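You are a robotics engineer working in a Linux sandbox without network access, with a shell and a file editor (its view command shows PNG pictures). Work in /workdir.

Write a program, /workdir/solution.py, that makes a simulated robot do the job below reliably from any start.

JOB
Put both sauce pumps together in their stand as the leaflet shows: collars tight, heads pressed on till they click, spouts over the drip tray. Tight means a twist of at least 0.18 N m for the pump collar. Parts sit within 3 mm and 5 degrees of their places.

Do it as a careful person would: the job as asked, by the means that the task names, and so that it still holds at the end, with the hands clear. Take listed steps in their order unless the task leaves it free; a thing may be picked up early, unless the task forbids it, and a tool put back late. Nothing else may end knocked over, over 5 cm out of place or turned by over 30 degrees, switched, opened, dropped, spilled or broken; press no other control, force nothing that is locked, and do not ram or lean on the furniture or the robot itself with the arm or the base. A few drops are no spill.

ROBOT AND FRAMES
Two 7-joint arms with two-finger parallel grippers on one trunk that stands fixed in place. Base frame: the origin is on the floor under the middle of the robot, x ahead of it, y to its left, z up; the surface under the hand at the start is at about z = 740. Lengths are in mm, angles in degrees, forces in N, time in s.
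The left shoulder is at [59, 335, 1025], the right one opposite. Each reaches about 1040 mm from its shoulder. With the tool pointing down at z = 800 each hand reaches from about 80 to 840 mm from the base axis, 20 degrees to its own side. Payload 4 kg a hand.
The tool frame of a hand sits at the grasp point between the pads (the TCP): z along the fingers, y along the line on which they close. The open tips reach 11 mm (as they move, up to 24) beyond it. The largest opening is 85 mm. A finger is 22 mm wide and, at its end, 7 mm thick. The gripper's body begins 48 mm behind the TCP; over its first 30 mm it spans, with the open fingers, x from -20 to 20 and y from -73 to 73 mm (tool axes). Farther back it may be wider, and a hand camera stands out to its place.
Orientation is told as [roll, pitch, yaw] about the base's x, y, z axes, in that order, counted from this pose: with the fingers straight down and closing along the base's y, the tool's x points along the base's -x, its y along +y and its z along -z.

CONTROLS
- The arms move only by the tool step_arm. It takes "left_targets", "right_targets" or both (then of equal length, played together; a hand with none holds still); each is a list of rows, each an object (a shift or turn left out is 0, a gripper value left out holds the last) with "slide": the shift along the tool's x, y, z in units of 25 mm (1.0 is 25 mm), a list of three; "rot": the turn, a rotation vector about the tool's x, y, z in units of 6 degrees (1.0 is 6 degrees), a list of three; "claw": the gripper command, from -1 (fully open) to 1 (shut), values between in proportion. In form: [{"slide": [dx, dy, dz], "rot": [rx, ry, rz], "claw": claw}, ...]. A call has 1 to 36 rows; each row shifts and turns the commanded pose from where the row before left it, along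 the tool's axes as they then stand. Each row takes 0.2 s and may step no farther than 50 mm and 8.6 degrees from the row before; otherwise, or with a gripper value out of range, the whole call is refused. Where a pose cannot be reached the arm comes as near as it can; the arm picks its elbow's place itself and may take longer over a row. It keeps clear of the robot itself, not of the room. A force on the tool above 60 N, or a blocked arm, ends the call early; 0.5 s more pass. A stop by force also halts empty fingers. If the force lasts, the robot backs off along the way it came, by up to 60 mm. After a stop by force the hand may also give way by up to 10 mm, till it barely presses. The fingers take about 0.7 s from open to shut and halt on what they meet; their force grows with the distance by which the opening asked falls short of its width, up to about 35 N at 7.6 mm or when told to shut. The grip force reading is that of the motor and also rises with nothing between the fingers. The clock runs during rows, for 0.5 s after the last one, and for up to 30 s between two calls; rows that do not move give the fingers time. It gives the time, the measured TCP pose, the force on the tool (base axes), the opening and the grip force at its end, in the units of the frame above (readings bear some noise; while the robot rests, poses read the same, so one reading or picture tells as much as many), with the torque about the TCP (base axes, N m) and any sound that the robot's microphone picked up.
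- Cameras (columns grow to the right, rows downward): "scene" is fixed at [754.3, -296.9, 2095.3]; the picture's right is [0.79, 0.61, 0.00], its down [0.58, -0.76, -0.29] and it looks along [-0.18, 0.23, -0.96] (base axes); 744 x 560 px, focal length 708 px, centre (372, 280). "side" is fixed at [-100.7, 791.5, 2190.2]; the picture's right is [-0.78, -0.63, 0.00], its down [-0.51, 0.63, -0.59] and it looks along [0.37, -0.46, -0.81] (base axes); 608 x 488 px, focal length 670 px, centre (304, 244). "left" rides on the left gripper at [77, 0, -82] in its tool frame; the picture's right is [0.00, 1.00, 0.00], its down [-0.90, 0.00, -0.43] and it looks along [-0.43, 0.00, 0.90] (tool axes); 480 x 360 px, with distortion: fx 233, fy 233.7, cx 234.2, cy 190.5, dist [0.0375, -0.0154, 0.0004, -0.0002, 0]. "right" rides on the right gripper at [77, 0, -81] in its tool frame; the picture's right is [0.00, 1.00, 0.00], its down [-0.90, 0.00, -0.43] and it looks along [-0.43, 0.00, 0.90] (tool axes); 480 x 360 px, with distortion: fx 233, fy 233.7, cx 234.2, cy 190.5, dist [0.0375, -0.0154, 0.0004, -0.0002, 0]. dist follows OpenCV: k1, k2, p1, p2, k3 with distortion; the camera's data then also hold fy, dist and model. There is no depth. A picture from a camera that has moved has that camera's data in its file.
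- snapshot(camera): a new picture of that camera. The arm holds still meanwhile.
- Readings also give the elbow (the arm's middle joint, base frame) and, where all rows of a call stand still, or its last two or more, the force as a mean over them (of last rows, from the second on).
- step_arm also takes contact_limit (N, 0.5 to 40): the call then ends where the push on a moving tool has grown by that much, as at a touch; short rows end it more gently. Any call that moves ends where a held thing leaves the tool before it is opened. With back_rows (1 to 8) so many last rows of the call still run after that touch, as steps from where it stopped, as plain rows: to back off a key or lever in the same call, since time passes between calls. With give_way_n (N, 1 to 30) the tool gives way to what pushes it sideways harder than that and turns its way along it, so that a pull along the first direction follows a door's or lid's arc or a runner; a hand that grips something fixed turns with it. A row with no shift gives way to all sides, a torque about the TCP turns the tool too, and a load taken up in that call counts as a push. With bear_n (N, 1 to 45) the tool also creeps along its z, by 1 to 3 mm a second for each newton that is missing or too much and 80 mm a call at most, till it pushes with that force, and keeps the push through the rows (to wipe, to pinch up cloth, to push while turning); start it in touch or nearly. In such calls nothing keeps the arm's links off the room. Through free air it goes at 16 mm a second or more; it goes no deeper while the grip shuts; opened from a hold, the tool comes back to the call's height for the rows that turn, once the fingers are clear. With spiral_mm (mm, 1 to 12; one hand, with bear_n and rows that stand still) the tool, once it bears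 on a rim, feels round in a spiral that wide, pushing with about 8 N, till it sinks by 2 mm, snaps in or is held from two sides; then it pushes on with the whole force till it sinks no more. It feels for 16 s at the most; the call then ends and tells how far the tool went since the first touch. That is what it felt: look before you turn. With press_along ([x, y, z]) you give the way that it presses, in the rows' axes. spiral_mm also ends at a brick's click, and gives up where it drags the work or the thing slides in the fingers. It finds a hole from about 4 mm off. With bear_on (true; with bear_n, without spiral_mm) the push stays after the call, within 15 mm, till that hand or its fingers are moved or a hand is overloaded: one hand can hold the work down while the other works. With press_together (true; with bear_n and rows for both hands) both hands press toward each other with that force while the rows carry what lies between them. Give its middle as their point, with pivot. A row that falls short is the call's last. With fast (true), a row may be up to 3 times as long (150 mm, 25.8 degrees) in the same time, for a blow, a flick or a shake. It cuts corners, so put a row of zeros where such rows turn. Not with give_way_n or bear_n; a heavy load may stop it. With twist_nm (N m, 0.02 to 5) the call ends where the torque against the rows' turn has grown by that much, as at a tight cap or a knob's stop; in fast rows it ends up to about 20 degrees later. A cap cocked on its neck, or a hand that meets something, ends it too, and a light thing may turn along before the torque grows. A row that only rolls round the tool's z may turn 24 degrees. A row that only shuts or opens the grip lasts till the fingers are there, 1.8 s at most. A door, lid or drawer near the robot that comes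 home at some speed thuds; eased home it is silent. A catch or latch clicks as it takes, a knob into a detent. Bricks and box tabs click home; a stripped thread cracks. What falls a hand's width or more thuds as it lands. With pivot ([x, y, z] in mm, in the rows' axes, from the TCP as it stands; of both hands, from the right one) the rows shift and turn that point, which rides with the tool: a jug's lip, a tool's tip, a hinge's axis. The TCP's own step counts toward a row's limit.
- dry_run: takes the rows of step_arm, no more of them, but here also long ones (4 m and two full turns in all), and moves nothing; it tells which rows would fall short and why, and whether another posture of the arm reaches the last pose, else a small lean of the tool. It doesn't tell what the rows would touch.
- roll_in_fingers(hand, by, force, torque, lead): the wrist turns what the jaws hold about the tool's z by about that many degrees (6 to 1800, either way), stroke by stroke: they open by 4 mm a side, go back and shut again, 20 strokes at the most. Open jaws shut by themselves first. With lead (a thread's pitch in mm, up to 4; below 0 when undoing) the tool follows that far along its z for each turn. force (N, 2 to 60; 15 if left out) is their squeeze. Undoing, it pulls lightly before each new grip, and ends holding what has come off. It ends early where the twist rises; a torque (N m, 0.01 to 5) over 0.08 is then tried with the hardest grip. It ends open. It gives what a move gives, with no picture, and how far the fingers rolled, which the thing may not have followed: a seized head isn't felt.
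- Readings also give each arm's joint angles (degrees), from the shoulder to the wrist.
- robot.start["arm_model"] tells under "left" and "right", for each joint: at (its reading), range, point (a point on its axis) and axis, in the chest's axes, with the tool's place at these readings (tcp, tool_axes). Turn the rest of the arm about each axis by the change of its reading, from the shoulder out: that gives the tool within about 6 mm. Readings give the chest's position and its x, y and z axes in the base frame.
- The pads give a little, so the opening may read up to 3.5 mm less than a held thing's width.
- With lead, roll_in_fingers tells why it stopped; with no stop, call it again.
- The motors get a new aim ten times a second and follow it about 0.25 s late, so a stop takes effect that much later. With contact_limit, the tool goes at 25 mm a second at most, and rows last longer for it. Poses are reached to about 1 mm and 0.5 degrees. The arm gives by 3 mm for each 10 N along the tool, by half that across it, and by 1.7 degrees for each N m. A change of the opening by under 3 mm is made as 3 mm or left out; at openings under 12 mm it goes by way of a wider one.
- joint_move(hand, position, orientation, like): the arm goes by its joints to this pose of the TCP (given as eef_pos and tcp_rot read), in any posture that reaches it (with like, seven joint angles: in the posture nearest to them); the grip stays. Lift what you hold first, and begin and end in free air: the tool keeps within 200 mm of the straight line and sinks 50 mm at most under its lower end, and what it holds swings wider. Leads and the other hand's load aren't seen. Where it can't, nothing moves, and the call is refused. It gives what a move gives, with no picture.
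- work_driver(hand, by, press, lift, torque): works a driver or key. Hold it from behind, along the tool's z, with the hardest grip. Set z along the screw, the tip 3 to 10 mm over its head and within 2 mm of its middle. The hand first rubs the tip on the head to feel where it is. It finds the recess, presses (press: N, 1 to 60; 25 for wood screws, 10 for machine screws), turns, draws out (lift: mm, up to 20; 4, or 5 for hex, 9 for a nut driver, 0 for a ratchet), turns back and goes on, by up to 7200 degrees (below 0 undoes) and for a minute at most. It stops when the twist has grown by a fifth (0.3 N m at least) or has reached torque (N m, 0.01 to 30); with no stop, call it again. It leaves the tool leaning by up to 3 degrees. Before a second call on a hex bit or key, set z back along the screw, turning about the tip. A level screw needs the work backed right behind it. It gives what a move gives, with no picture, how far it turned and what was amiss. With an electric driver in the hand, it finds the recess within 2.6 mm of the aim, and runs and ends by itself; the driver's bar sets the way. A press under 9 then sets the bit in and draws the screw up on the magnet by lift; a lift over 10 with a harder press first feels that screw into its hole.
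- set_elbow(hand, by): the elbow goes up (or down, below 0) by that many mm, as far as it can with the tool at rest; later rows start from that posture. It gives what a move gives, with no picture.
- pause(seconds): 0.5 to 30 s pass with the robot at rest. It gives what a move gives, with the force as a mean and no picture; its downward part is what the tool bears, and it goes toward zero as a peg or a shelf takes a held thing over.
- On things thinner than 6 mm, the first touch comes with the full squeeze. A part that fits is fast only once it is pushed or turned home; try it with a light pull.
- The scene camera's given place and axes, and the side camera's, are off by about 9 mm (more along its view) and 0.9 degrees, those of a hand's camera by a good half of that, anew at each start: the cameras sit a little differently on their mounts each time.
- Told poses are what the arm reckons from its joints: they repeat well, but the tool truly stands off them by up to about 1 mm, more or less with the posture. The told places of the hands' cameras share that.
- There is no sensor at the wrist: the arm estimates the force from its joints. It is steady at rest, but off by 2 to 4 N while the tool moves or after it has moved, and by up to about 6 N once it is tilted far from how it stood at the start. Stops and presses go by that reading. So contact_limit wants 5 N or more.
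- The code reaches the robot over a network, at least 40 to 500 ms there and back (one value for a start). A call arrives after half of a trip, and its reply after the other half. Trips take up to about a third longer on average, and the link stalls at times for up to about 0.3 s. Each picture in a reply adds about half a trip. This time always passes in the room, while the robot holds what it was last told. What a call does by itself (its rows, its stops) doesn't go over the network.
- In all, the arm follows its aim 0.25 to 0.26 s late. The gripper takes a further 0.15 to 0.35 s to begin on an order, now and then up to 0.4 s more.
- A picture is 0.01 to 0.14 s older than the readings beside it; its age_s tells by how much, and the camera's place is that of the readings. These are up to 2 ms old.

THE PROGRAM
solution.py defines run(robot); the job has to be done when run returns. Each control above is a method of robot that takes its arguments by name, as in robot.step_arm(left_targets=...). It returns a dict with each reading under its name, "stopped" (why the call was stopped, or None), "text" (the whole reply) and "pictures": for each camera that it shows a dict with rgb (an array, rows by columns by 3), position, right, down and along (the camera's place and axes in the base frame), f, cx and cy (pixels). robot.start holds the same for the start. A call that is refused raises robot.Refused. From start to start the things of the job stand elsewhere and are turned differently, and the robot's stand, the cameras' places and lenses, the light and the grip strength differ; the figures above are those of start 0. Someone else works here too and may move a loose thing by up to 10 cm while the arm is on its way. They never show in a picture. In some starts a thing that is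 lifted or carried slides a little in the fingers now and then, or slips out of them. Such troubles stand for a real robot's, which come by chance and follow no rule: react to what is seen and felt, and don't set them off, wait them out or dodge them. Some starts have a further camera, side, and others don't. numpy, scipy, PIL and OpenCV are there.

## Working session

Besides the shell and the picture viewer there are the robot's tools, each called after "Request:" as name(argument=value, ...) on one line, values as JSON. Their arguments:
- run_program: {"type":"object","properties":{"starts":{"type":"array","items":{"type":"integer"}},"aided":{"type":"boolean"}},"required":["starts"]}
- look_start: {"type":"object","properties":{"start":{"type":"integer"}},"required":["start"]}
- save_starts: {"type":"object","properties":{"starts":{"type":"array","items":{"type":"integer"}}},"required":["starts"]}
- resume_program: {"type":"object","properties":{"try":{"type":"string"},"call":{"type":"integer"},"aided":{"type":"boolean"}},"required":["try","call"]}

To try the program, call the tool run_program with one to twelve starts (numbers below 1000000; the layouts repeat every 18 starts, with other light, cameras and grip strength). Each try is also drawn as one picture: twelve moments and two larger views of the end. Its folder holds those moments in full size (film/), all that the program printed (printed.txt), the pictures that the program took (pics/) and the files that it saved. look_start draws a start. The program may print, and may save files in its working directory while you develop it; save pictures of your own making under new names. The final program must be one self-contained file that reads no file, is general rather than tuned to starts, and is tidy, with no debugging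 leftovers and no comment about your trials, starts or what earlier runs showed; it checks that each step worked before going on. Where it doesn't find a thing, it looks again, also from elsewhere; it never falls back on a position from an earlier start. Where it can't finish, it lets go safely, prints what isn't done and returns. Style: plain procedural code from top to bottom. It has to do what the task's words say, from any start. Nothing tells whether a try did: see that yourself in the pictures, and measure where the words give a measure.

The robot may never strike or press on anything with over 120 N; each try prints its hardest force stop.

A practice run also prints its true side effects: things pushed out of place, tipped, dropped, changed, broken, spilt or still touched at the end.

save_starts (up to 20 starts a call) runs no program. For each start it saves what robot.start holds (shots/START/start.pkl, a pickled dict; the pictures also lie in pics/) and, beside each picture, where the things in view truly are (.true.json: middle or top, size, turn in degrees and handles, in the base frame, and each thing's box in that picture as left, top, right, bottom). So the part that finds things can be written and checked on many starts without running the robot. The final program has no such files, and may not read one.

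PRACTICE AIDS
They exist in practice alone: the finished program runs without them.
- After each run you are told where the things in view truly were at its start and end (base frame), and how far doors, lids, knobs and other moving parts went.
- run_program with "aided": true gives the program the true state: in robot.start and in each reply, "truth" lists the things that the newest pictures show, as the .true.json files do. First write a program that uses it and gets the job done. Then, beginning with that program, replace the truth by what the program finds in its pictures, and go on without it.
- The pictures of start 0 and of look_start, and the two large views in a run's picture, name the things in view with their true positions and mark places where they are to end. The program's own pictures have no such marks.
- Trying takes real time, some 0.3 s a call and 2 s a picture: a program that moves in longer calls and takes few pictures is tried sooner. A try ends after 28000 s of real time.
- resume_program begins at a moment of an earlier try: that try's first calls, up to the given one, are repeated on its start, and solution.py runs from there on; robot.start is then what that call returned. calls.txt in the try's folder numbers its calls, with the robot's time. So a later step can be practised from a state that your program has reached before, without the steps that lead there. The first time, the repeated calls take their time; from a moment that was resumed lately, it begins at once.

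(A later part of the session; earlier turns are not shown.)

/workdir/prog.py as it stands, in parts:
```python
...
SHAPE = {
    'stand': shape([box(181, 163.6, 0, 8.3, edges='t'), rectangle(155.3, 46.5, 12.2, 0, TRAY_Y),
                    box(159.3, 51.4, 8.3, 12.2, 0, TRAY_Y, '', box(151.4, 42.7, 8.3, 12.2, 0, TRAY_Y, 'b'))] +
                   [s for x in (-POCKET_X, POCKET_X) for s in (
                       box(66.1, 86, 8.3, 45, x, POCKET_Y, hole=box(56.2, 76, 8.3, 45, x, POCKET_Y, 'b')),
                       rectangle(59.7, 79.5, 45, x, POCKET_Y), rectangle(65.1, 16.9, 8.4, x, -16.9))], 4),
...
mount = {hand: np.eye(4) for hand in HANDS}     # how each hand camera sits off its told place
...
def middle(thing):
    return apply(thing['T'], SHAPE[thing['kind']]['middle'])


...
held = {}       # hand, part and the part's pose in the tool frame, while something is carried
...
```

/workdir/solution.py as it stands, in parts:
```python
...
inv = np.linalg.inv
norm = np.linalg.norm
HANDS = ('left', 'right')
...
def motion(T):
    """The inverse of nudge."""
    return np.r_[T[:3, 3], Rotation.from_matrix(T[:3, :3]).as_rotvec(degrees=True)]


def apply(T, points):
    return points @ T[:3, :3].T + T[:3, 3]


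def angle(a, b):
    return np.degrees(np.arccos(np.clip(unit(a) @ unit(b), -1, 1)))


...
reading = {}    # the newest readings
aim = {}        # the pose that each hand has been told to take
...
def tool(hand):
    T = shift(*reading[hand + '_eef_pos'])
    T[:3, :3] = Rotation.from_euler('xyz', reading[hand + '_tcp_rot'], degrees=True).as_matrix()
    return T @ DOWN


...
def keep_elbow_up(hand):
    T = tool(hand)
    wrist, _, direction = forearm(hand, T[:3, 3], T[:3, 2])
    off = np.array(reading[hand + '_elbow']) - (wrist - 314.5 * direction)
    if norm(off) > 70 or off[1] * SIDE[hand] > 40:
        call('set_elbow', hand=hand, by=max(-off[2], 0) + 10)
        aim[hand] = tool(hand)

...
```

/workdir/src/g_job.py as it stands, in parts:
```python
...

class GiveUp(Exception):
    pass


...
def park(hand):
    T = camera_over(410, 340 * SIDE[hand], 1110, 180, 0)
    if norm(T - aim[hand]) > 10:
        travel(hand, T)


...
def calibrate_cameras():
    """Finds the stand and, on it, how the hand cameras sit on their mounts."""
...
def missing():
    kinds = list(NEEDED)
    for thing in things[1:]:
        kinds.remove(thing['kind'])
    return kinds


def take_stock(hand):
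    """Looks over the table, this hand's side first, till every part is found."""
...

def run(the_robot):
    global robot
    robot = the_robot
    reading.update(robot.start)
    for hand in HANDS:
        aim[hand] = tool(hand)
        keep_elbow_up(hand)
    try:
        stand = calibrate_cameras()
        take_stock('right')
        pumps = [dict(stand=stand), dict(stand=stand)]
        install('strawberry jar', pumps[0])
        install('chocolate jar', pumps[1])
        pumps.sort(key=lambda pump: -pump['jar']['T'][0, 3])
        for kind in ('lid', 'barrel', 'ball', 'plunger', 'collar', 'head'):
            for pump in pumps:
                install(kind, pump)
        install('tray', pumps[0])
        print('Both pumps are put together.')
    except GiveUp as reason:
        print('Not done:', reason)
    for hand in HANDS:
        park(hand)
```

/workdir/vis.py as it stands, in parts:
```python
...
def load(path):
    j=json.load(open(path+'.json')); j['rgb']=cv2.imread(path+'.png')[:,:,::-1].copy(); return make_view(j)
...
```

```bash
cd /workdir && ls runs | tail -30 | tr '\n' ' '; d=runs/013_start45; ls $d; head -12 $d/calls.txt; python -c "
import pickle
L=pickle.load(open('$d/log.pkl','rb'))
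print(len(L),[l[0] for l in L[:14]])
print(L[0][2]['truth'][:3])
print(L[3][2].keys())
"; cat t13.py t14.py par.sh; grep -c dry runs/011*/calls.txt
```

```text
002_start7 003_start7 004_start7 005_start8 006_start8 007_start8 008_start8 009_start8 010_start8 011_start18 011_start19 012_start36 012_start37 012_start38 012_start39 012_start40 012_start41 012_start42 012_start43 012_start44 013_start45 013_start46 013_start47 013_start48 013_start49 013_start50 013_start51 013_start52 013_start53 calls.txt
film
film.png
log.pkl
moves.txt
pics
printed.txt
solution.py
1 1.9 s set_elbow
2 7.9 s step_arm
3 14.8 s step_arm
4 14.9 s snapshot
5 17.7 s step_arm
6 17.8 s snapshot
7 22.1 s step_arm
8 22.2 s snapshot
9 26.6 s step_arm
10 27.6 s set_elbow
11 27.6 s snapshot
12 33.2 s step_arm
56 ['start', 'set_elbow', 'step_arm', 'step_arm', 'snapshot', 'step_arm', 'snapshot', 'step_arm', 'snapshot', 'step_arm', 'set_elbow', 'snapshot', 'step_arm', 'snapshot']
[{'name': 'pump stand', 'centre': [545.0, -57.0, 762.0], 'size': [184.0, 166.0, 45.0], 'yaw': -91.0, 'tilt': 0, 'foot_top_z': [740.0, 785.0]}, {'name': 'strawberry jar', 'centre': [683.0, 178.0, 784.0], 'size': [54.0, 74.0, 78.0], 'yaw': 175.0, 'tilt': 14, 'foot_top_z': [740.0, 828.0]}, {'name': 'jar lid', 'centre': [594.0, 336.0, 754.0], 'size': [58.0, 78.0, 24.0], 'yaw': -114.0, 'tilt': 3, 'foot_top_z': [740.0, 768.0]}]
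dict_keys(['stopped', 'text', 'time', 'left_eef_pos', 'left_tcp_rot', 'left_contact_force', 'left_torque', 'left_width', 'left_grasp_force', 'left_joint angles', 'left_elbow', 'right_eef_pos', 'right_tcp_rot', 'right_contact_force', 'right_torque', 'right_width', 'right_grasp_force', 'right_joint angles', 'right_elbow', "left joints allow a turn about the tool's z of", 'chest position', 'chest axes', 'truth', 'pictures'])
from off import *
P.feasible=lambda p:True
C=pickle.load(open('cal.pkl','rb'))
for s in map(int,sys.argv[1:]):
    V,tr=load_run(rundir(s)); mount.update(C[s][0]); balance_white(V[0]); balance_white(V[10]); F=pickle.load(open(f'v/found{s}.pkl','rb'))
    things[:]=F; map_room(V[0:1]+V[4:11]+V[14:20]); F[0]['placed']=True
    for h in HANDS: aim[h]=camera_over(410,340*SIDE[h],1110,180,0)
    pumps=[dict(stand=F[0]),dict(stand=F[0])]; txt=''; t0=time.time()
    def inst(kind,pump):
        global txt
        goal=shift(z=SEATS[kind][3])@seat(kind,pump)
        parts=[part for part in things if part['kind']==kind and not part.get('placed')]; t1=time.time()
        for _ in range(2):
            p=make_plan(parts,goal)
            if p: part=p['part']; txt+=f" {kind[:3]}{p['hand'][0].upper()}{p['price']:.0f}/{angle(p['grip']['T'][:3,2],-Z):.0f}"
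            else: part=parts[0]; txt+=f' {kind[:3]}-NONE'
            if not p or not p.get('detour'): break
            part['T']=p['end']['pose']; txt+=f'>>{middle(part)[:2].round()}({time.time()-t1:.0f}s)'
        part['T']=seat(kind,pump); part['placed']=True; pump[kind.split()[-1]]=part
    inst('strawberry jar',pumps[0]); inst('chocolate jar',pumps[1]); pumps.sort(key=lambda p:-p['jar']['T'][0,3])
    for k in ('lid','barrel','ball','plunger','collar','head'):
        for p in pumps: inst(k,p)
    inst('tray',pumps[0])
    print(s,txt,round(time.time()-t0),flush=True)
from off import *
C=pickle.load(open('cal.pkl','rb'))
def setup(s):
    V,tr=load_run(rundir(s)); mount.update(C[s][0]); balance_white(V[0]); balance_white(V[10]); F=pickle.load(open(f'v/found{s}.pkl','rb'))
    things[:]=F; map_room(V[0:1]+V[4:11]+V[14:20]); F[0]['placed']=True
    for h in HANDS: aim[h]=camera_over(410,340*SIDE[h],1110,180,0)
    return F
def fill(F,upto):
    pumps=[dict(stand=F[0]),dict(stand=F[0])]
    for k in ('jar','lid','barrel','ball','plunger','collar','head'):
        if k==upto: break
        for i,p in enumerate(pumps):
            kk=k if k!='jar' else ['strawberry jar','chocolate jar'][i]
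            part=[t for t in things if t['kind']==kk and not t.get('placed')][0]; part['T']=seat(kk,p); part['placed']=True; p[k]=part
    return pumps
def who(model,T,but):
    r=[(gap_to(model,T,bulk(t)[bulk(t)[:,2]>751]),t['kind']) for t in things if t is not but]+[(gap_to_room(model,T),'room'),(apply(T,model['corners'])[:,2].min()-740,'table')]+[(clearance(SHAPE[t['kind']],apply(inv(t['T']),apply(T,model['corners']))).min(),'F'+t['kind']) for t in things if t['kind'] in FLAT]
    g,k=min(r); return f'{g:.1f}{k[:6]}'
if __name__=='__main__':
    F=setup(38); pumps=fill(F,''); tray=[t for t in things if t['kind']=='tray'][0]; goal=seat('tray',pumps[0]); m=hand_model(41)
    for g in grips('tray'):
        if g['price']%1>-1 and g['T'][2,3]>0:
            T=goal@g['T']; back=T@shift(z=-55); w=look_offset('tray',goal,T)@T
            c=apply(g['T'],Z*fingertip(41))
            if g['T'][0,2]<-.4: print(c.round(),g['T'][:3,2].round(1),'cam',g['T'][:3,0].round(1),[who(m,x,tray) for x in (T,shift(z=15)@w,back,shift(z=40)@back,shift(z=80)@back)])
    for s,k in ((37,'barrel'),(42,'ball'),(49,'ball'),(52,'ball')):
        F=setup(s); fill(F,k)
        for t in things:
            if t['kind']==k and (k=='ball' or t['T'][2,2]<.5):
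                o=[]
                for g in grips(k):
                    for pose in alike(t['T'],k):
                        T=pose@g['T']
                        if T[2,2]<-.4: o.append((gap(hand_model(g['width']),T,obstacles('left',middle(t),t)),who(hand_model(g['width']),T,t),round(angle(g['T'][:3,2],-Z))))
                print(s,k,middle(t).round(1),[x[1:] for x in sorted(o)[::-1][:5]])
export OMP_NUM_THREADS=1 OPENBLAS_NUM_THREADS=1; python -c "import off"; python $1 $(seq 36 44) > /tmp/o1 2>&1 & sleep 2; python $1 $(seq 45 53) > /tmp/o2 2>&1; wait; cat /tmp/o1 /tmp/o2
runs/011_start18/calls.txt:2
runs/011_start19/calls.txt:2
```

```bash
cd /workdir && python - <<'E'
s=open('src/g_job.py').read()
a=s.index('def run(the_robot):')
s=s[:a]+'''def prepare():
    for hand in HANDS:
        keep_elbow_up(hand)
    stand = calibrate_cameras()
    take_stock('right')
    pumps.extend([dict(stand=stand), dict(stand=stand)])


def assemble():
    for kind, pump in zip(('strawberry jar', 'chocolate jar'), pumps):
        install(kind, pump)
    farther_first = sorted(pumps, key=lambda pump: -pump['jar']['T'][0, 3])
    for kind in ('lid', 'barrel', 'ball', 'plunger', 'collar', 'head'):
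        for pump in farther_first:
            install(kind, pump)
    install('tray', pumps[0])


def run(the_robot):
    global robot
    robot = the_robot
    reading.update(robot.start)
    aim.update({hand: tool(hand) for hand in HANDS})
    try:
        prepare()
        assemble()
        print('Both pumps are put together.')
    except GiveUp as reason:
        print('Not done:', reason)
    for hand in HANDS:
        park(hand)
'''
s=s.replace("class GiveUp(Exception):","pumps = []      # for each pump, the parts that are in their places\n\n\nclass GiveUp(Exception):")
open('src/g_job.py','w').write(s)
E
cat > dev.py <<'E'


# ======== development wrapper
import pickle, time as _time, os as _os, json as _json, traceback as _tb
np.set_printoptions(suppress=True, linewidth=200, precision=1)
_run = run
LOG = []
_TR = open('trace.txt', 'w')
_S = dict(depth=0, pics=0, truth=[], base=0, resumed=False)
_KIND = {'pump stand':'stand','jar lid':'lid','pump barrel':'barrel','valve ball':'ball','pump plunger':'plunger','pump collar':'collar','pump head':'head','drip tray':'tray','strawberry jar':'strawberry jar','chocolate jar':'chocolate jar'}
_MID = {'stand':(0,0,22.5),'lid':(0,0,12),'barrel':(0,0,46.5),'ball':(0,0,0),'plunger':(0,0,51),'collar':(0,0,13.3),'head':(0,-36,13.3),'tray':(0,0,9.5),'strawberry jar':(0,0,39),'chocolate jar':(0,0,39)}
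def _n(): return len(LOG) - 1 + _S['base']
def tr(*a, out=False):
    s = '%4d p%-3d %6.1f ' % (_n(), _S['pics'], reading.get('time', 0)) + '  ' * _S['depth'] + ' '.join(str(x) for x in a)
    _TR.write(s + '\n'); _TR.flush()
    if out: print(s)
def _d(t):
    if t is None or 'T' not in t: return str(t)
    k = t['kind']; c = apply(t['T'], np.array(_MID.get(k, (0, 0, 0)), float))
    yaw = np.degrees(np.arctan2(t['T'][1, 0], t['T'][0, 0]))
    s = '%s %s yaw %.0f tilt %.1f sc %.2f' % (k, c, yaw, angle(t['T'][:3, 2], Z), t.get('score', 0))
    c2 = [q for q in _S['truth'] if _KIND.get(q['name']) == k]
    if c2:
        q = min(c2, key=lambda q: norm(np.array(q['centre']) - c))
        s += ' | err %s tyaw %s ttilt %s' % (c - q['centre'], q.get('yaw'), q.get('tilt'))
    return s
def _wrap(rb):
    class W:
        start = rb.start
        Refused = rb.Refused
        def __getattr__(self, name):
            def f(**kw):
                r = getattr(rb, name)(**kw)
                LOG.append((name, kw, {k: ({c: {a: b for a, b in p.items() if a != 'rgb'} for c, p in v.items()} if k == 'pictures' else v) for k, v in r.items()}))
                if name == 'snapshot':
                    _S['pics'] += 1
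                    _S['truth'] = r.get('truth', [])
                txt = r.get('text', '')
                heard = [l for l in txt.split('\n') if 'heard' in l]
                if r.get('stopped') or heard or name in ('roll_in_fingers', 'set_elbow') or 'bear_n' in kw:
                    h = kw.get('hand') or ('left' if 'left_targets' in kw else 'right')
                    tr('!', name, h, {k: v for k, v in kw.items() if 'targets' not in k and k not in ('hand', 'press_along')}, str(r.get('stopped'))[:90], heard, r.get(h + '_eef_pos'), 'F', r.get(h + '_contact_force'), 'w', r.get(h + '_width'))
                return r
            return f
    return W()
def _trace(name, before=None, after=None):
    g = globals(); f = g[name]
    def w(*a, **k):
        if before: tr('>', name, before(*a, **k))
        _S['depth'] += 1; c = _time.process_time()
        try: r = f(*a, **k)
        finally: _S['depth'] -= 1
        if after: tr('<', name, after(r, *a, **k), '' if _time.process_time() - c < 2 else 'cpu %.0f' % (_time.process_time() - c))
        return r
    g[name] = w
def _plan(p):
    if not p: return 'NONE'
    return '%s price %.1f tilt %.0f w %.0f %s at %s' % (p['hand'], p['price'], angle(p['grip']['T'][:3, 2], -Z), p['grip']['width'], 'DETOUR' if p.get('detour') else '', middle(p['part']))
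def _fih(view):
    _S['h0'] = held['T'].copy(); return ''
_trace('refit', None, lambda r, t, *a, **k: '%s %s' % (r, _d(t)))
_trace('search', None, lambda r, *a: _d(r))
_trace('make_plan', None, lambda r, *a: _plan(r))
_f0 = fit_in_hand
def fit_in_hand(*a, **k):
    h0 = held['T'].copy(); r = _f0(*a, **k); c = SHAPE[held['part']['kind']]['middle']
    tr('in hand', r, 'moved(tool)', apply(held['T'], c) - apply(h0, c), motion(held['T'] @ inv(h0))[3:], 'w', reading[held['hand'] + '_width'], _d(held['part']))
    return r
for _name in ('pick', 'carry', 'insert', 'tighten', 'press_home', 'put_down'):
    _trace(_name, lambda *a, **k: '', lambda r, *a, **k: str(r) + ' w %s %s' % (reading['left_width'], reading['right_width']))
_trace('take_stock', lambda *a: 'missing %s' % missing(), lambda r, *a: 'missing %s' % missing())
_trace('calibrate_cameras', None, lambda r: _d(r) + ' ' + str([motion(mount[h]) for h in HANDS]))
_STATE = ('things', 'room', 'mount', 'wood', 'aim', 'held', 'pumps')
_install = install
def install(kind, pump):
    if _S['resumed'] and kind.split()[-1] in pump: return
    pickle.dump({k: globals()[k] for k in _STATE}, open('state%d.pkl' % _n(), 'wb'))
    tr('== install', kind)
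    n, t = _n(), reading['time']
    _install(kind, pump)
    _S['sum'] = _S.get('sum', '') + ' %s:%d' % (kind[:3], reading['time'] - t)
def run(rb):
    global prepare
    t0 = _time.time()
    LOG.append(('start', {}, {k: v for k, v in rb.start.items() if k != 'pictures'}))
    if rb.start['time'] > 1 and _os.path.exists('/workdir/resume.json'):
        d, n = _json.load(open('/workdir/resume.json'))
        st = pickle.load(open('%s/state%d.pkl' % (d, n), 'rb'))
        _S['base'], _S['resumed'] = n, True
        def prepare():
            globals().update(st)
    try:
        _run(_wrap(rb))
    except Exception:
        tr(_tb.format_exc()); raise
    finally:
        pickle.dump(LOG, open('log.pkl', 'wb'))
        print(_S.get('sum', ''), '| real', round(_time.time() - t0), 'cpu', round(_time.process_time()), 'calls', len(LOG))
E
cat > build.sh <<'E'
cd /workdir && cat src/*.py dev.py > solution.py && python -m py_compile solution.py && python -m pyflakes solution.py 2>/dev/null | head
E
chmod +x build.sh; ./build.sh; echo ok
```

```text
ok
```

Request:
run_program(starts=[8,3], aided=true)

```text
start 8: the program ran to its end; ended at 987 s after 432 calls; force stops 0; side effects: none; picture: runs/014_start8/film.png
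truly, at the start (base frame, mm): pump stand middle [472.0, -53.0, 762.0], turned -143.0 degrees; strawberry jar middle [555.0, 250.0, 789.0], turned -90.0 degrees; jar lid middle [555.0, 145.0, 762.0], turned -90.0 degrees; pump barrel middle [311.0, 178.0, 796.0], turned -7.0 degrees; valve ball middle [451.0, 338.0, 747.0], turned -82.0 degrees; pump plunger middle [481.0, 240.0, 801.0], turned -156.0 degrees; chocolate jar middle [592.0, -343.0, 789.0], turned 37.0 degrees; jar lid middle [555.0, -245.0, 762.0], turned -90.0 degrees; pump barrel middle [461.0, -416.0, 786.0], turned -24.0 degrees; valve ball middle [401.0, -291.0, 757.0], turned 179.0 degrees; pump plunger middle [421.0, -361.0, 801.0], turned 72.0 degrees; drip tray middle [301.0, -348.0, 759.0], turned 26.0 degrees; pump collar middle [417.0, 113.0, 763.0], turned 141.0 degrees; pump head middle [394.0, 227.0, 763.0], turned -61.0 degrees; pump collar middle [380.0, -230.0, 763.0], turned -90.0 degrees; pump head middle [577.0, -441.0, 753.0], turned 118.0 degrees
truly, at the end (base frame, mm): pump stand middle [472.0, -54.0, 762.0], turned -143.0 degrees; strawberry jar middle [534.0, -54.0, 787.0], turned -143.0 degrees; jar lid middle [456.0, -113.0, 832.0], turned 37.0 degrees; pump barrel middle [534.0, -55.0, 806.0], turned -13.0 degrees; valve ball middle [456.0, -113.0, 770.0], turned -111.0 degrees; pump plunger middle [534.0, -54.0, 842.0], turned -162.0 degrees; chocolate jar middle [456.0, -113.0, 787.0], turned 37.0 degrees; jar lid middle [533.0, -54.0, 832.0], turned -143.0 degrees; pump barrel middle [456.0, -113.0, 806.0], turned 25.0 degrees; pump plunger middle [456.0, -114.0, 842.0], turned -123.0 degrees; drip tray middle [439.0, -11.0, 757.0], turned 37.0 degrees; pump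 collar middle [533.0, -54.0, 846.0], turned 132.0 degrees; pump head middle [434.0, -85.0, 895.0], turned -143.0 degrees; pump collar middle [456.0, -113.0, 846.0], turned -96.0 degrees; pump head middle [513.0, -26.0, 895.0], turned -143.0 degrees; pump parts board middle [440.0, -295.0, 759.0], turned -90.0 degrees
Both pumps are put together.
 str:39 cho:58 lid:30 lid:39 bar:30 bar:36 bal:27 bal:83 plu:30 plu:41 col:107 col:136 hea:32 hea:60 tra:102 | real 666 cpu 130 calls 433

start 3: the program ran to its end; ended at 1046 s after 492 calls; force stops 0; side effects: none; picture: runs/014_start3/film.png
truly, at the start (base frame, mm): pump stand middle [473.0, 5.0, 762.0], turned 157.0 degrees; strawberry jar middle [589.0, 292.0, 789.0], turned -124.0 degrees; jar lid middle [602.0, 198.0, 762.0], turned -91.0 degrees; pump barrel middle [503.0, 315.0, 796.0], turned -91.0 degrees; valve ball middle [525.0, 154.0, 757.0], turned 88.0 degrees; pump plunger middle [502.0, 250.0, 801.0], turned -91.0 degrees; chocolate jar middle [625.0, -366.0, 786.0], turned 159.0 degrees; jar lid middle [571.0, -185.0, 762.0], turned -98.0 degrees; pump barrel middle [438.0, -374.0, 786.0], turned 21.0 degrees; valve ball middle [529.0, -401.0, 747.0], turned -139.0 degrees; pump plunger middle [583.0, -259.0, 801.0], turned 154.0 degrees; drip tray middle [357.0, -350.0, 759.0], turned 94.0 degrees; pump collar middle [389.0, 187.0, 763.0], turned -165.0 degrees; pump head middle [407.0, 276.0, 763.0], turned -73.0 degrees; pump collar middle [429.0, -178.0, 763.0], turned -89.0 degrees; pump head middle [430.0, -274.0, 763.0], turned 1.0 degrees
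truly, at the end (base frame, mm): pump stand middle [473.0, 5.0, 762.0], turned 157.0 degrees; strawberry jar middle [503.0, -47.0, 787.0], turned 156.0 degrees; jar lid middle [503.0, -47.0, 832.0], turned 155.0 degrees; pump barrel middle [415.0, -12.0, 806.0], turned -142.0 degrees; valve ball middle [503.0, -47.0, 770.0], turned 6.0 degrees; pump plunger middle [415.0, -12.0, 842.0], turned -139.0 degrees; chocolate jar middle [415.0, -11.0, 787.0], turned -23.0 degrees; jar lid middle [415.0, -11.0, 832.0], turned -24.0 degrees; pump barrel middle [503.0, -47.0, 806.0], turned 56.0 degrees; valve ball middle [415.0, -12.0, 770.0], turned -137.0 degrees; pump plunger middle [504.0, -47.0, 842.0], turned 174.0 degrees; drip tray middle [478.0, 65.0, 763.0], turned 158.0 degrees; pump collar middle [415.0, -11.0, 846.0], turned 70.0 degrees; pump head middle [428.0, 21.0, 896.0], turned 158.0 degrees; pump collar middle [503.0, -47.0, 846.0], turned -98.0 degrees; pump head middle [518.0, -14.0, 895.0], turned 157.0 degrees
Not done: no way was found to bring the tray to its place
 str:39 cho:60 lid:78 lid:41 bar:29 bar:35 bal:26 bal:82 plu:35 plu:34 col:116 col:149 hea:28 hea:47 | real 670 cpu 118 calls 493
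```

```bash
cd /workdir && cut -c1-230 runs/014_start8/trace.txt | grep -v "> \|refit True" | head -150
```

```text
   1 p0      0.0 ! set_elbow right {'by': np.float64(28.072809291569456)} None [] [494.3, -386.1, 1031.1] F [-0.3, 1.2, 1.3] w 85.3
  12 p4     33.2   ! set_elbow left {'by': np.float64(18.245575749726868)} None [] [491.4, -50.6, 929.9] F [1.5, 0.3, 0.5] w 85.3
  20 p7     55.0   ! set_elbow right {'by': np.float64(14.862504945724822)} None [] [456.6, -70.1, 899.3] F [-1.0, 1.3, 1.8] w 85.3
  23 p8     61.2   ! set_elbow right {'by': np.float64(44.50920298020537)} None [] [489.7, -71.5, 929.7] F [-0.3, 0.5, 0.1] w 85.3
  24 p9     63.0 < calibrate_cameras stand [472.  -53.  762.6] yaw -143 tilt 0.3 sc 0.00 | err [0.  0.  0.6] tyaw -143.0 ttilt 0 [array([-5.5, -0.8,  5.7, -0.3,  0.2,  0.1]), array([-7.5,  2.3, -6.3, -0. , -0.6, -0.2])] cpu 3
  33 p12    83.0   ! set_elbow right {'by': np.float64(34.961665867226884)} None [] [580.2, -258.9, 935.7] F [-0.4, 0.4, -0.6] w 85.3
  56 p23   123.3   < search left mat [440.3 194.3 739.9] yaw -0 tilt 0.0 sc 0.77 
  56 p23   123.3   < search right mat [ 439.8 -293.8  739.9] yaw 0 tilt 0.1 sc 0.84 
  56 p23   123.3   < search strawberry jar [555.2 249.4 788.1] yaw 90 tilt 0.4 sc 0.79 | err [ 0.2 -0.6 -0.9] tyaw -90.0 ttilt 0 
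  56 p23   123.3   < search chocolate jar [ 592.  -341.8  788.1] yaw 37 tilt 0.2 sc 0.78 | err [-0.   1.2 -0.9] tyaw 37.0 ttilt 0 
  56 p23   123.3   < search tray [ 300.6 -347.2  758.1] yaw 26 tilt 5.3 sc 0.85 | err [-0.4  0.8 -0.9] tyaw 26.0 ttilt 0 
  56 p23   123.3   < search lid [ 555.  -243.8  762.9] yaw 90 tilt 0.2 sc 0.94 | err [0.  1.2 0.9] tyaw -90.0 ttilt 0 
  56 p23   123.3   < search lid [555.4 144.3 762.5] yaw 90 tilt 0.1 sc 0.92 | err [ 0.4 -0.7  0.5] tyaw -90.0 ttilt 0 
  56 p23   123.3   < search head [394.3 226.1 763. ] yaw -61 tilt 1.0 sc 0.94 | err [ 0.3 -0.9  0. ] tyaw -61.0 ttilt 0 
  56 p23   123.3   < search head [ 576.5 -440.1  752.8] yaw 117 tilt 1.6 sc 0.91 | err [-0.5  0.9 -0.2] tyaw 118.0 ttilt 0 
  56 p23   123.3   < search collar [ 380.  -229.   763.8] yaw 0 tilt 1.0 sc 1.03 | err [-0.   1.   0.8] tyaw -90.0 ttilt 0 
  56 p23   123.3   < search collar [417.3 112.4 763.5] yaw 0 tilt 1.2 sc 1.01 | err [ 0.3 -0.6  0.5] tyaw 141.0 ttilt 0 
  56 p23   123.3   < search barrel [ 460.7 -414.8  787. ] yaw 0 tilt 0.6 sc 0.95 | err [-0.3  1.2  1. ] tyaw -24.0 ttilt 0 
  56 p23   123.3   < search barrel [310.9 177.4 797.1] yaw 0 tilt 0.6 sc 0.82 | err [-0.1 -0.6  1.1] tyaw -7.0 ttilt 0 
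  56 p23   123.3   < search plunger [ 420.9 -359.5  801.6] yaw -0 tilt 0.2 sc 0.75 | err [-0.1  1.5  0.6] tyaw 72.0 ttilt 0 
  56 p23   123.3   < search plunger [481.5 239.2 800.9] yaw 0 tilt 0.1 sc 0.63 | err [ 0.5 -0.8 -0.1] tyaw -156.0 ttilt 0 
  56 p23   123.3   < search ball [ 401.  -290.   756.8] yaw -0 tilt 0.0 sc 1.13 | err [ 0.   1.  -0.2] tyaw 179.0 ttilt 0 
  56 p23   123.3   < search ball [451.  337.4 746.1] yaw -0 tilt 0.0 sc 0.94 | err [ 0.  -0.6 -0.9] tyaw -82.0 ttilt 0 
  56 p23   123.3 < take_stock missing [] cpu 14
  56 p23   123.3 == install strawberry jar
  57 p23   123.3 < make_plan left price 0.2 tilt 0 w 54  at [555.1 249.4 782.7] 
  64 p25   148.3 < pick True w 54.1 85.3 
  66 p25   153.1 < carry True w 54.1 85.3 
  67 p26   153.1   in hand True moved(tool) [-0.2  0.4 -0.9] [-0.3 -0.8  0.1] w 54.1 strawberry jar [508.7 -22.1 912.7] yaw 37 tilt 1.0 sc 0.59 | err [-0.3 -0.1 -0.3] tyaw -143.0 ttilt 1
  70 p27   156.3   in hand True moved(tool) [ 0.3  0.  -0. ] [0.1 0.1 0. ] w 54.1 strawberry jar [532.9 -55.1 830.7] yaw 37 tilt 0.2 sc 0.63 | err [-0.1 -0.1 -0.3] tyaw -143.0 ttilt 0
  71 p27   156.3   ! step_arm left {'contact_limit': 6} stopped in row 7 (left hand): the force on the tool changed by as much as was asked; the c [] [532.6, -54.6, 822.5] F [-0.5, 2.0, 0.0] w 54.1
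  71 p27   159.6 < insert True w 54.1 85.3 
  74 p28   162.3 == install chocolate jar
  81 p28   162.3 < make_plan right price 12.1 tilt 0 w 54 DETOUR at [ 592.  -341.8  782.7] cpu 3
  85 p28   175.6   ! set_elbow right {'by': np.float64(23.125004456148872)} None [] [592.0, -341.9, 894.3] F [-0.9, -0.2, 0.7] w 67.1
  90 p30   183.1 < pick True w 66.8 54.1 
  92 p30   189.4 < carry True w 66.8 54.1 
  93 p31   189.4   in hand True moved(tool) [ 2.5 -0.4 -0.1] [-0.   0.1  0.1] w 54.1 chocolate jar [ 341.3 -138.7  912. ] yaw 120 tilt 0.3 sc 0.61 | err [ 0.3  0.3 -1. ] tyaw 120.0 ttilt 1
  95 p31   191.2   ! step_arm right {'contact_limit': 6} stopped in row 2 (right hand): the force on the tool changed by as much as was asked; the  [] [337.7, -142.1, 817.5] F [0.2, 0.1, 3.5] w 54.1
  95 p31   193.1 < put_down None w 66.8 54.1 
  98 p31   195.8 < make_plan right price 0.7 tilt 0 w 54  at [ 340.  -140.   773.5] 
 105 p33   204.9 < pick True w 66.8 54.1 
 107 p33   210.5 < carry True w 66.8 54.1 
 108 p34   210.5   in hand True moved(tool) [-2.3 -0.1 -0.7] [ 0.3 -0.2 -0.3] w 54.1 chocolate jar [430.9 -78.6 912.1] yaw 37 tilt 0.2 sc 0.69 | err [-1.1  1.4  0.1] tyaw 37.0 ttilt 0
 111 p35   214.4   in hand True moved(tool) [-0.3 -0.4  0.5] [0.2 0.2 0.2] w 54.1 chocolate jar [ 455.6 -110.7  830.6] yaw 36 tilt 0.3 sc 0.64 | err [-1.4  1.3 -0.4] tyaw 36.0 ttilt 0
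 112 p35   214.4   ! step_arm right {'contact_limit': 6} stopped in row 7 (right hand): the force on the tool changed by as much as was asked; the  [] [456.6, -112.4, 822.8] F [-0.5, 2.2, 1.2] w 54.1
 112 p35   217.7 < insert True w 66.8 54.1 
 115 p36   221.2 == install lid
 116 p36   221.2 < make_plan right price 1.4 tilt 0 w 32  at [ 554.1 -243.1  755.8] 
 119 p36   231.4   ! set_elbow right {'by': np.float64(20.37082369846962)} None [] [554.1, -244.4, 896.4] F [-1.3, 0.1, 0.1] w 44.7
 124 p38   238.9 < pick True w 66.8 32.0 
 126 p38   244.2 < carry True w 66.8 32.0 
 127 p39   244.2   in hand True moved(tool) [-0.9 -0.7 -0.4] [0.2 1.1 0.3] w 32.0 lid [498.7 -79.4 885.2] yaw -143 tilt 0.8 sc 0.69 | err [-0.3  0.6 -0.8] tyaw -143.0 ttilt 1
 130 p40   247.2   in hand True moved(tool) [ 0.9 -0.1 -0.6] [0.1 0.1 0.1] w 32.0 lid [533.3 -53.9 844.1] yaw -143 tilt 0.2 sc 0.74 | err [0.3 1.1 0.1] tyaw -143.0 ttilt 1
 131 p40   247.2   ! step_arm right {'contact_limit': 6} stopped in row 4 (right hand): the force on the tool changed by as much as was asked; the  [] [534.4, -54.4, 853.1] F [-2.2, 1.3, 2.7] w 32.0
 131 p40   249.2 < insert True w 66.8 32.0 
 134 p41   251.9 == install lid
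 139 p41   251.9 < make_plan left price 7.6 tilt 30 w 32  at [554.  143.  754.9] 
 145 p43   267.0   < refit None plunger [481.3 237.4 799.3] yaw 0 tilt 1.5 sc 0.68 | err [ 0.3 -2.6 -1.7] tyaw -156.0 ttilt 0 
 147 p43   271.5 < pick True w 32.0 45.2 
 150 p43   284.0 < carry True w 32.0 45.2 
 151 p44   284.0   in hand True moved(tool) [ 0.4 -0.4 -0.2] [-0.2  0.3  0.2] w 32.0 lid [487.7 -87.4 885.5] yaw 37 tilt 0.4 sc 0.65 | err [1.7 0.6 0.5] tyaw 37.0 ttilt 1
 154 p45   286.9   in hand True moved(tool) [ 0.6 -0.1 -0.3] [0.2 1.5 0.1] w 32.0 lid [ 458.3 -112.3  844.2] yaw 37 tilt 1.5 sc 0.66 | err [ 1.3 -0.3  0.2] tyaw 37.0 ttilt 0
 155 p45   286.9   ! step_arm left {'contact_limit': 6} stopped in row 4 (left hand): the force on the tool changed by as much as was asked; the c [] [451.2, -117.6, 855.0] F [-0.1, 0.6, 1.0] w 32.0
 155 p45   289.0 < insert True w 32.0 45.2 
 158 p46   291.8 == install barrel
 159 p46   291.8 < make_plan left price 2.3 tilt 0 w 30  at [311.  177.4 804.3] cpu 4
 162 p47   300.9   < refit None head [394.3 226.1 763. ] yaw -61 tilt 1.0 sc 0.94 | err [ 0.3 -0.9  0. ] tyaw -61.0 ttilt 0 
 164 p48   302.3   < refit None head [394.3 226.1 763. ] yaw -61 tilt 1.0 sc 0.94 | err [ 0.3 -0.9  0. ] tyaw -61.0 ttilt 0 
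 166 p48   306.6 < pick True w 29.1 45.2 
 168 p48   311.6 < carry True w 28.9 45.2 
 169 p49   311.6   in hand True moved(tool) [-0.6 -0.3  0.5] [-0.1 -0.4  0. ] w 28.9 barrel [559.4 -23.2 918.8] yaw 52 tilt 0.5 sc 0.56 | err [ 0.4 -0.2  0.8] tyaw -19.0 ttilt 0
 172 p50   314.3   in hand True moved(tool) [-0.1 -0.1  0.5] [-0.1  0.3  0. ] w 28.9 barrel [534.5 -55.4 895.7] yaw 52 tilt 0.3 sc 0.49 | err [ 0.5 -0.4 -0.3] tyaw -19.0 ttilt 0
 173 p50   319.1 < insert True w 28.9 45.2 
 176 p51   321.9 == install barrel
 177 p51   321.9 < make_plan right price 9.2 tilt 30 w 30  at [ 460.7 -414.7  794.2] cpu 3
 185 p53   343.2 < pick True w 42.9 29.9 
 187 p53   348.2 < carry True w 42.9 29.9 
 188 p54   348.2   in hand True moved(tool) [-1.   1.7  0.5] [-0.4 -0.4 -2.4] w 29.9 barrel [ 498.5 -126.7  919.4] yaw -21 tilt 0.7 sc 0.78 | err [0.5 2.3 0.4] tyaw 28.0 ttilt 1
 191 p55   350.9   in hand True moved(tool) [-0.2  0.2  0.3] [-0.1  0.2 -0.5] w 29.9 barrel [ 458.4 -109.9  896.9] yaw -23 tilt 0.2 sc 0.77 | err [ 1.4  2.1 -0.1] tyaw 25.0 ttilt 1
 192 p55   355.6 < insert True w 42.9 29.9 
 195 p56   358.4 == install ball
 196 p56   358.4 < make_plan right price 9.4 tilt 0 w 14  at [ 401.  -290.   756.8] cpu 3
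 201 p58   369.6   < refit None tray [ 301.  -346.3  758.6] yaw 26 tilt 7.6 sc 0.92 | err [-0.   1.7 -0.4] tyaw 26.0 ttilt 0 
 201 p58   369.6   < refit None plunger [ 421.8 -359.5  800.3] yaw 0 tilt 1.4 sc 0.64 | err [ 0.8  1.5 -0.7] tyaw 72.0 ttilt 0 
 203 p58   374.1 < pick True w 42.9 14.0 
 205 p58   378.5 < carry True w 42.9 14.0 
 206 p59   378.5   in hand True moved(tool) [0.3 0.7 0.1] [-0.3  0.2 -0.2] w 14.0 ball [529.7 -94.9 877.7] yaw -98 tilt 0.6 sc 0.69 | err [ 0.7  1.1 -1.3] tyaw -159.0 ttilt 0
 209 p60   381.2   in hand True moved(tool) [0.1 0.2 0. ] [-0.1  0.1 -0. ] w 14.0 ball [535.1 -53.9 864.6] yaw -98 tilt 0.3 sc 0.70 | err [ 1.1  1.1 -1.4] tyaw -159.0 ttilt 0
 210 p60   382.8 < insert True w 42.9 14.0 
 211 p60   382.8 ! step_arm right {} None ['heard: thud'] [534.5, -53.6, 881.7] F [-0.8, 0.7, 0.0] w 27.3
 212 p60   385.6 == install ball
 213 p60   385.6 < make_plan left price 23.5 tilt 0 w 14 DETOUR at [451.  337.4 746.1] cpu 64
 217 p61   424.4   < refit None head [394.3 226.1 763. ] yaw -61 tilt 1.0 sc 0.94 | err [ 0.3 -0.9  0. ] tyaw -61.0 ttilt 0 
 219 p62   426.2   < refit None head [394.3 226.1 763. ] yaw -61 tilt 1.0 sc 0.94 | err [ 0.3 -0.9  0. ] tyaw -61.0 ttilt 0 
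 219 p62   426.2   < refit None plunger [481.1 237.3 799.5] yaw -0 tilt 0.7 sc 0.65 | err [ 0.1 -2.7 -1.5] tyaw -156.0 ttilt 0 
 221 p62   430.8 < pick True w 14.0 27.3 
 223 p62   435.8 < carry True w 14.0 27.3 
 224 p63   435.8   in hand True moved(tool) [-0.1  0.6 -0.7] [-0.2 -0.  -0.2] w 14.0 ball [499.2  99.5 878.5] yaw -170 tilt 0.1 sc 0.66 | err [-1.8 -1.5 -1.5] tyaw -118.0 ttilt 1
 226 p63   437.6   ! step_arm left {'contact_limit': 6} stopped in row 2 (left hand): the force on the tool changed by as much as was asked; the c [] [500.6, 100.6, 777.1] F [-0.1, 1.0, 0.6] w 14.0
 226 p63   439.5 < put_down None w 14.0 27.3 
 229 p63   442.2 < make_plan left price 11.0 tilt 0 w 14  at [500. 100. 755.] cpu 6
 236 p65   457.6 < pick True w 14.0 27.3 
 238 p65   462.2 < carry True w 13.5 27.3 
 239 p66   462.2   in hand True moved(tool) [-2.   0.2 -1. ] [-0.1  0.  -0.1] w 13.5 ball [419.2 -93.5 878.7] yaw 157 tilt 0.2 sc 0.69 | err [-2.8  0.5 -3.3] tyaw -136.0 ttilt 2
 242 p67   464.9   in hand True moved(tool) [ 0.8  0.5 -0.2] [-0.2 -0.1 -0.2] w 13.5 ball [ 458.1 -114.   866.6] yaw 157 tilt 0.4 sc 0.69 | err [-1.9  0.  -3.4] tyaw -136.0 ttilt 2
 243 p67   466.5 < insert True w 13.5 27.3 
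 244 p67   466.5 ! step_arm left {} None ['heard: thud'] [457.7, -112.7, 881.7] F [1.1, -0.8, -0.7] w 27.6
 245 p67   469.2 == install plunger
 246 p67   469.2 < make_plan left price 0.4 tilt 0 w 11  at [481.1 237.3 800.5] cpu 5
 253 p69   485.1 < pick True w 10.9 27.3 
 255 p69   489.8 < carry True w 10.9 27.3 
 256 p70   489.8   in hand True moved(tool) [ 0.4 -0.  -0.1] [ 0.1  1.3 -0. ] w 10.9 plunger [511.  -22.8 923.9] yaw 126 tilt 1.5 sc 0.50 | err [ 2.  -1.8 -0.1] tyaw -165.0 ttilt 3
 259 p71   492.5   in hand True moved(tool) [-0.4  0.4 -0.3] [-0.5 -1.6  0.1] w 10.9 plunger [533.5 -56.5 911.5] yaw 127 tilt 1.5 sc 0.54 | err [ 1.5 -1.5  0.5] tyaw -165.0 ttilt 4
 260 p71   496.7 < insert True w 10.9 27.3 
 263 p72   499.9 == install plunger
 264 p72   499.9 < make_plan right price 4.3 tilt 30 w 11  at [ 421.8 -359.5  801.3] cpu 3
 272 p74   518.9 < pick True w 24.4 10.9 
 275 p74   531.1 < carry True w 24.4 10.9 
 276 p75   531.1   in hand True moved(tool) [-2.4  0.7 -1.1] [-0.2 -1.6  0. ] w 10.9 plunger [472.8 -74.2 967.3] yaw 67 tilt 1.6 sc 0.61 | err [-1.2  0.8  1.3] tyaw -131.0 ttilt 1
 279 p76   533.9   in hand True moved(tool) [0.2 0.3 0.1] [-0.1 -0.1  0.1] w 10.9 plunger [ 456.1 -111.7  912.5] yaw 67 tilt 0.2 sc 0.52 | err [-0.9  0.3  1.5] tyaw -131.0 ttilt 1
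 280 p76   538.1 < insert True w 24.4 10.9 
 283 p77   541.0 == install collar
 284 p77   541.0 < make_plan left price 2.7 tilt 0 w 42  at [416.7 112.5 763.3] cpu 4
 292 p79   562.2 < pick True w 41.6 24.4 
 294 p79   566.7 < carry True w 41.6 24.4 
 295 p80   566.7   in hand True moved(tool) [-0.2  0.5 -0.6] [-0.1 -0.   0.1] w 41.6 collar [497.4 -41.6 926.6] yaw 156 tilt 0.1 sc 0.61 | err [-0.6 -0.6  0.6] tyaw 132.0 ttilt 1
 298 p81   569.3   in hand True moved(tool) [ 0.5  0.3 -0.1] [-0.4  0.4  0. ] w 41.6 collar [533.7 -56.9 914.7] yaw 156 tilt 0.6 sc 0.58 | err [-0.3 -0.9  0.7] tyaw 132.0 ttilt 1
 299 p81   569.3   ! step_arm left {'contact_limit': 6} stopped in row 10 (left hand): the force on the tool changed by as much as was asked; the  [] [533.9, -55.4, 869.3] F [-0.8, -0.3, 1.1] w 41.6
 299 p81   573.5 < insert True w 41.6 24.4 
 305 p81   581.2   ! roll_in_fingers left {'by': 900, 'force': 15, 'torque': 0.3, 'lead': 3} the twist at the wrist rose to the torque asked for [] [533.7, -54.3, 864.9] F [-0.1, 0.1, -1.1] w 61.6
 309 p81   648.6 < tighten ('left', True) w 54.9 24.4 
 310 p82   648.6 == install collar
 311 p82   648.6 < make_plan right price 9.4 tilt 30 w 42  at [ 380.5 -228.8  762.7] cpu 3
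 319 p84   672.9 < pick True w 54.9 42.1 
 321 p84   677.2 < carry True w 54.9 42.1 
 322 p85   677.2   in hand True moved(tool) [-0.1  0.6 -0.6] [-0.1 -0.   0. ] w 42.1 collar [451.3 -69.8 926.4] yaw 97 tilt 0.4 sc 0.89 | err [-0.7  1.2  0.4] tyaw -83.0 ttilt 1
 325 p86   679.8   in hand True moved(tool) [ 0.1 -0.  -0.1] [ 0.  -0.1 -0.1] w 42.1 collar [ 456.1 -108.8  912.6] yaw 97 tilt 0.3 sc 0.83 | err [-0.9  1.2  0.6] tyaw -83.0 ttilt 1
 326 p86   679.8   ! step_arm right {'contact_limit': 6} stopped in row 10 (right hand): the force on the tool changed by as much as was asked; the [] [458.8, -118.2, 873.2] F [-0.6, -0.6, -0.8] w 42.1
 328 p87   685.0   in hand True moved(tool) [-0.1 -0.3  0.3] [ 0.1  1.  -0.2] w 42.1 collar [ 456.6 -107.9  913.5] yaw 97 tilt 0.8 sc 0.74 | err [-0.4  1.1  0.5] tyaw -83.0 ttilt 0
 329 p87   685.0   ! step_arm right {'contact_limit': 6} stopped in row 9 (right hand): the force on the tool changed by as much as was asked; the  [] [460.2, -117.7, 876.2] F [0.4, 1.5, 0.9] w 42.1
 330 p87   688.7   ! step_arm right {'bear_n': 10, 'spiral_mm': 4} stopped in row 4 (right hand): it sank and bears again, or is held from two sides; the com [] [456.8, -121.3, 870.7] F [0.6, 1.3, 3.4] w 42.1
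 330 p87   696.1 < insert True w 54.9 42.1 
 336 p87   706.2   ! roll_in_fingers right {'by': 900, 'force': 15, 'torque': 0.3, 'lead': 3} the twist at the wrist rose to the torque asked for [] [454.4, -111.1, 866.6] F [-0.3, 0.6, 1.7] w 61.6
 341 p87   784.6 < tighten ('right', True) w 54.9 54.9 
 342 p88   784.6 == install head
 343 p88   784.6 < make_plan right price 2.5 tilt 15 w 34  at [ 563.2 -448.8  754.2] 
 350 p90   797.4 < pick True w 54.9 33.5 
 353 p90   805.1   ! set_elbow right {'by': np.float64(15.887778680146312)} None [] [563.0, -79.7, 948.4] F [-0.8, 1.2, -1.3] w 33.5
 353 p90   806.3 < carry True w 54.9 33.5 
```

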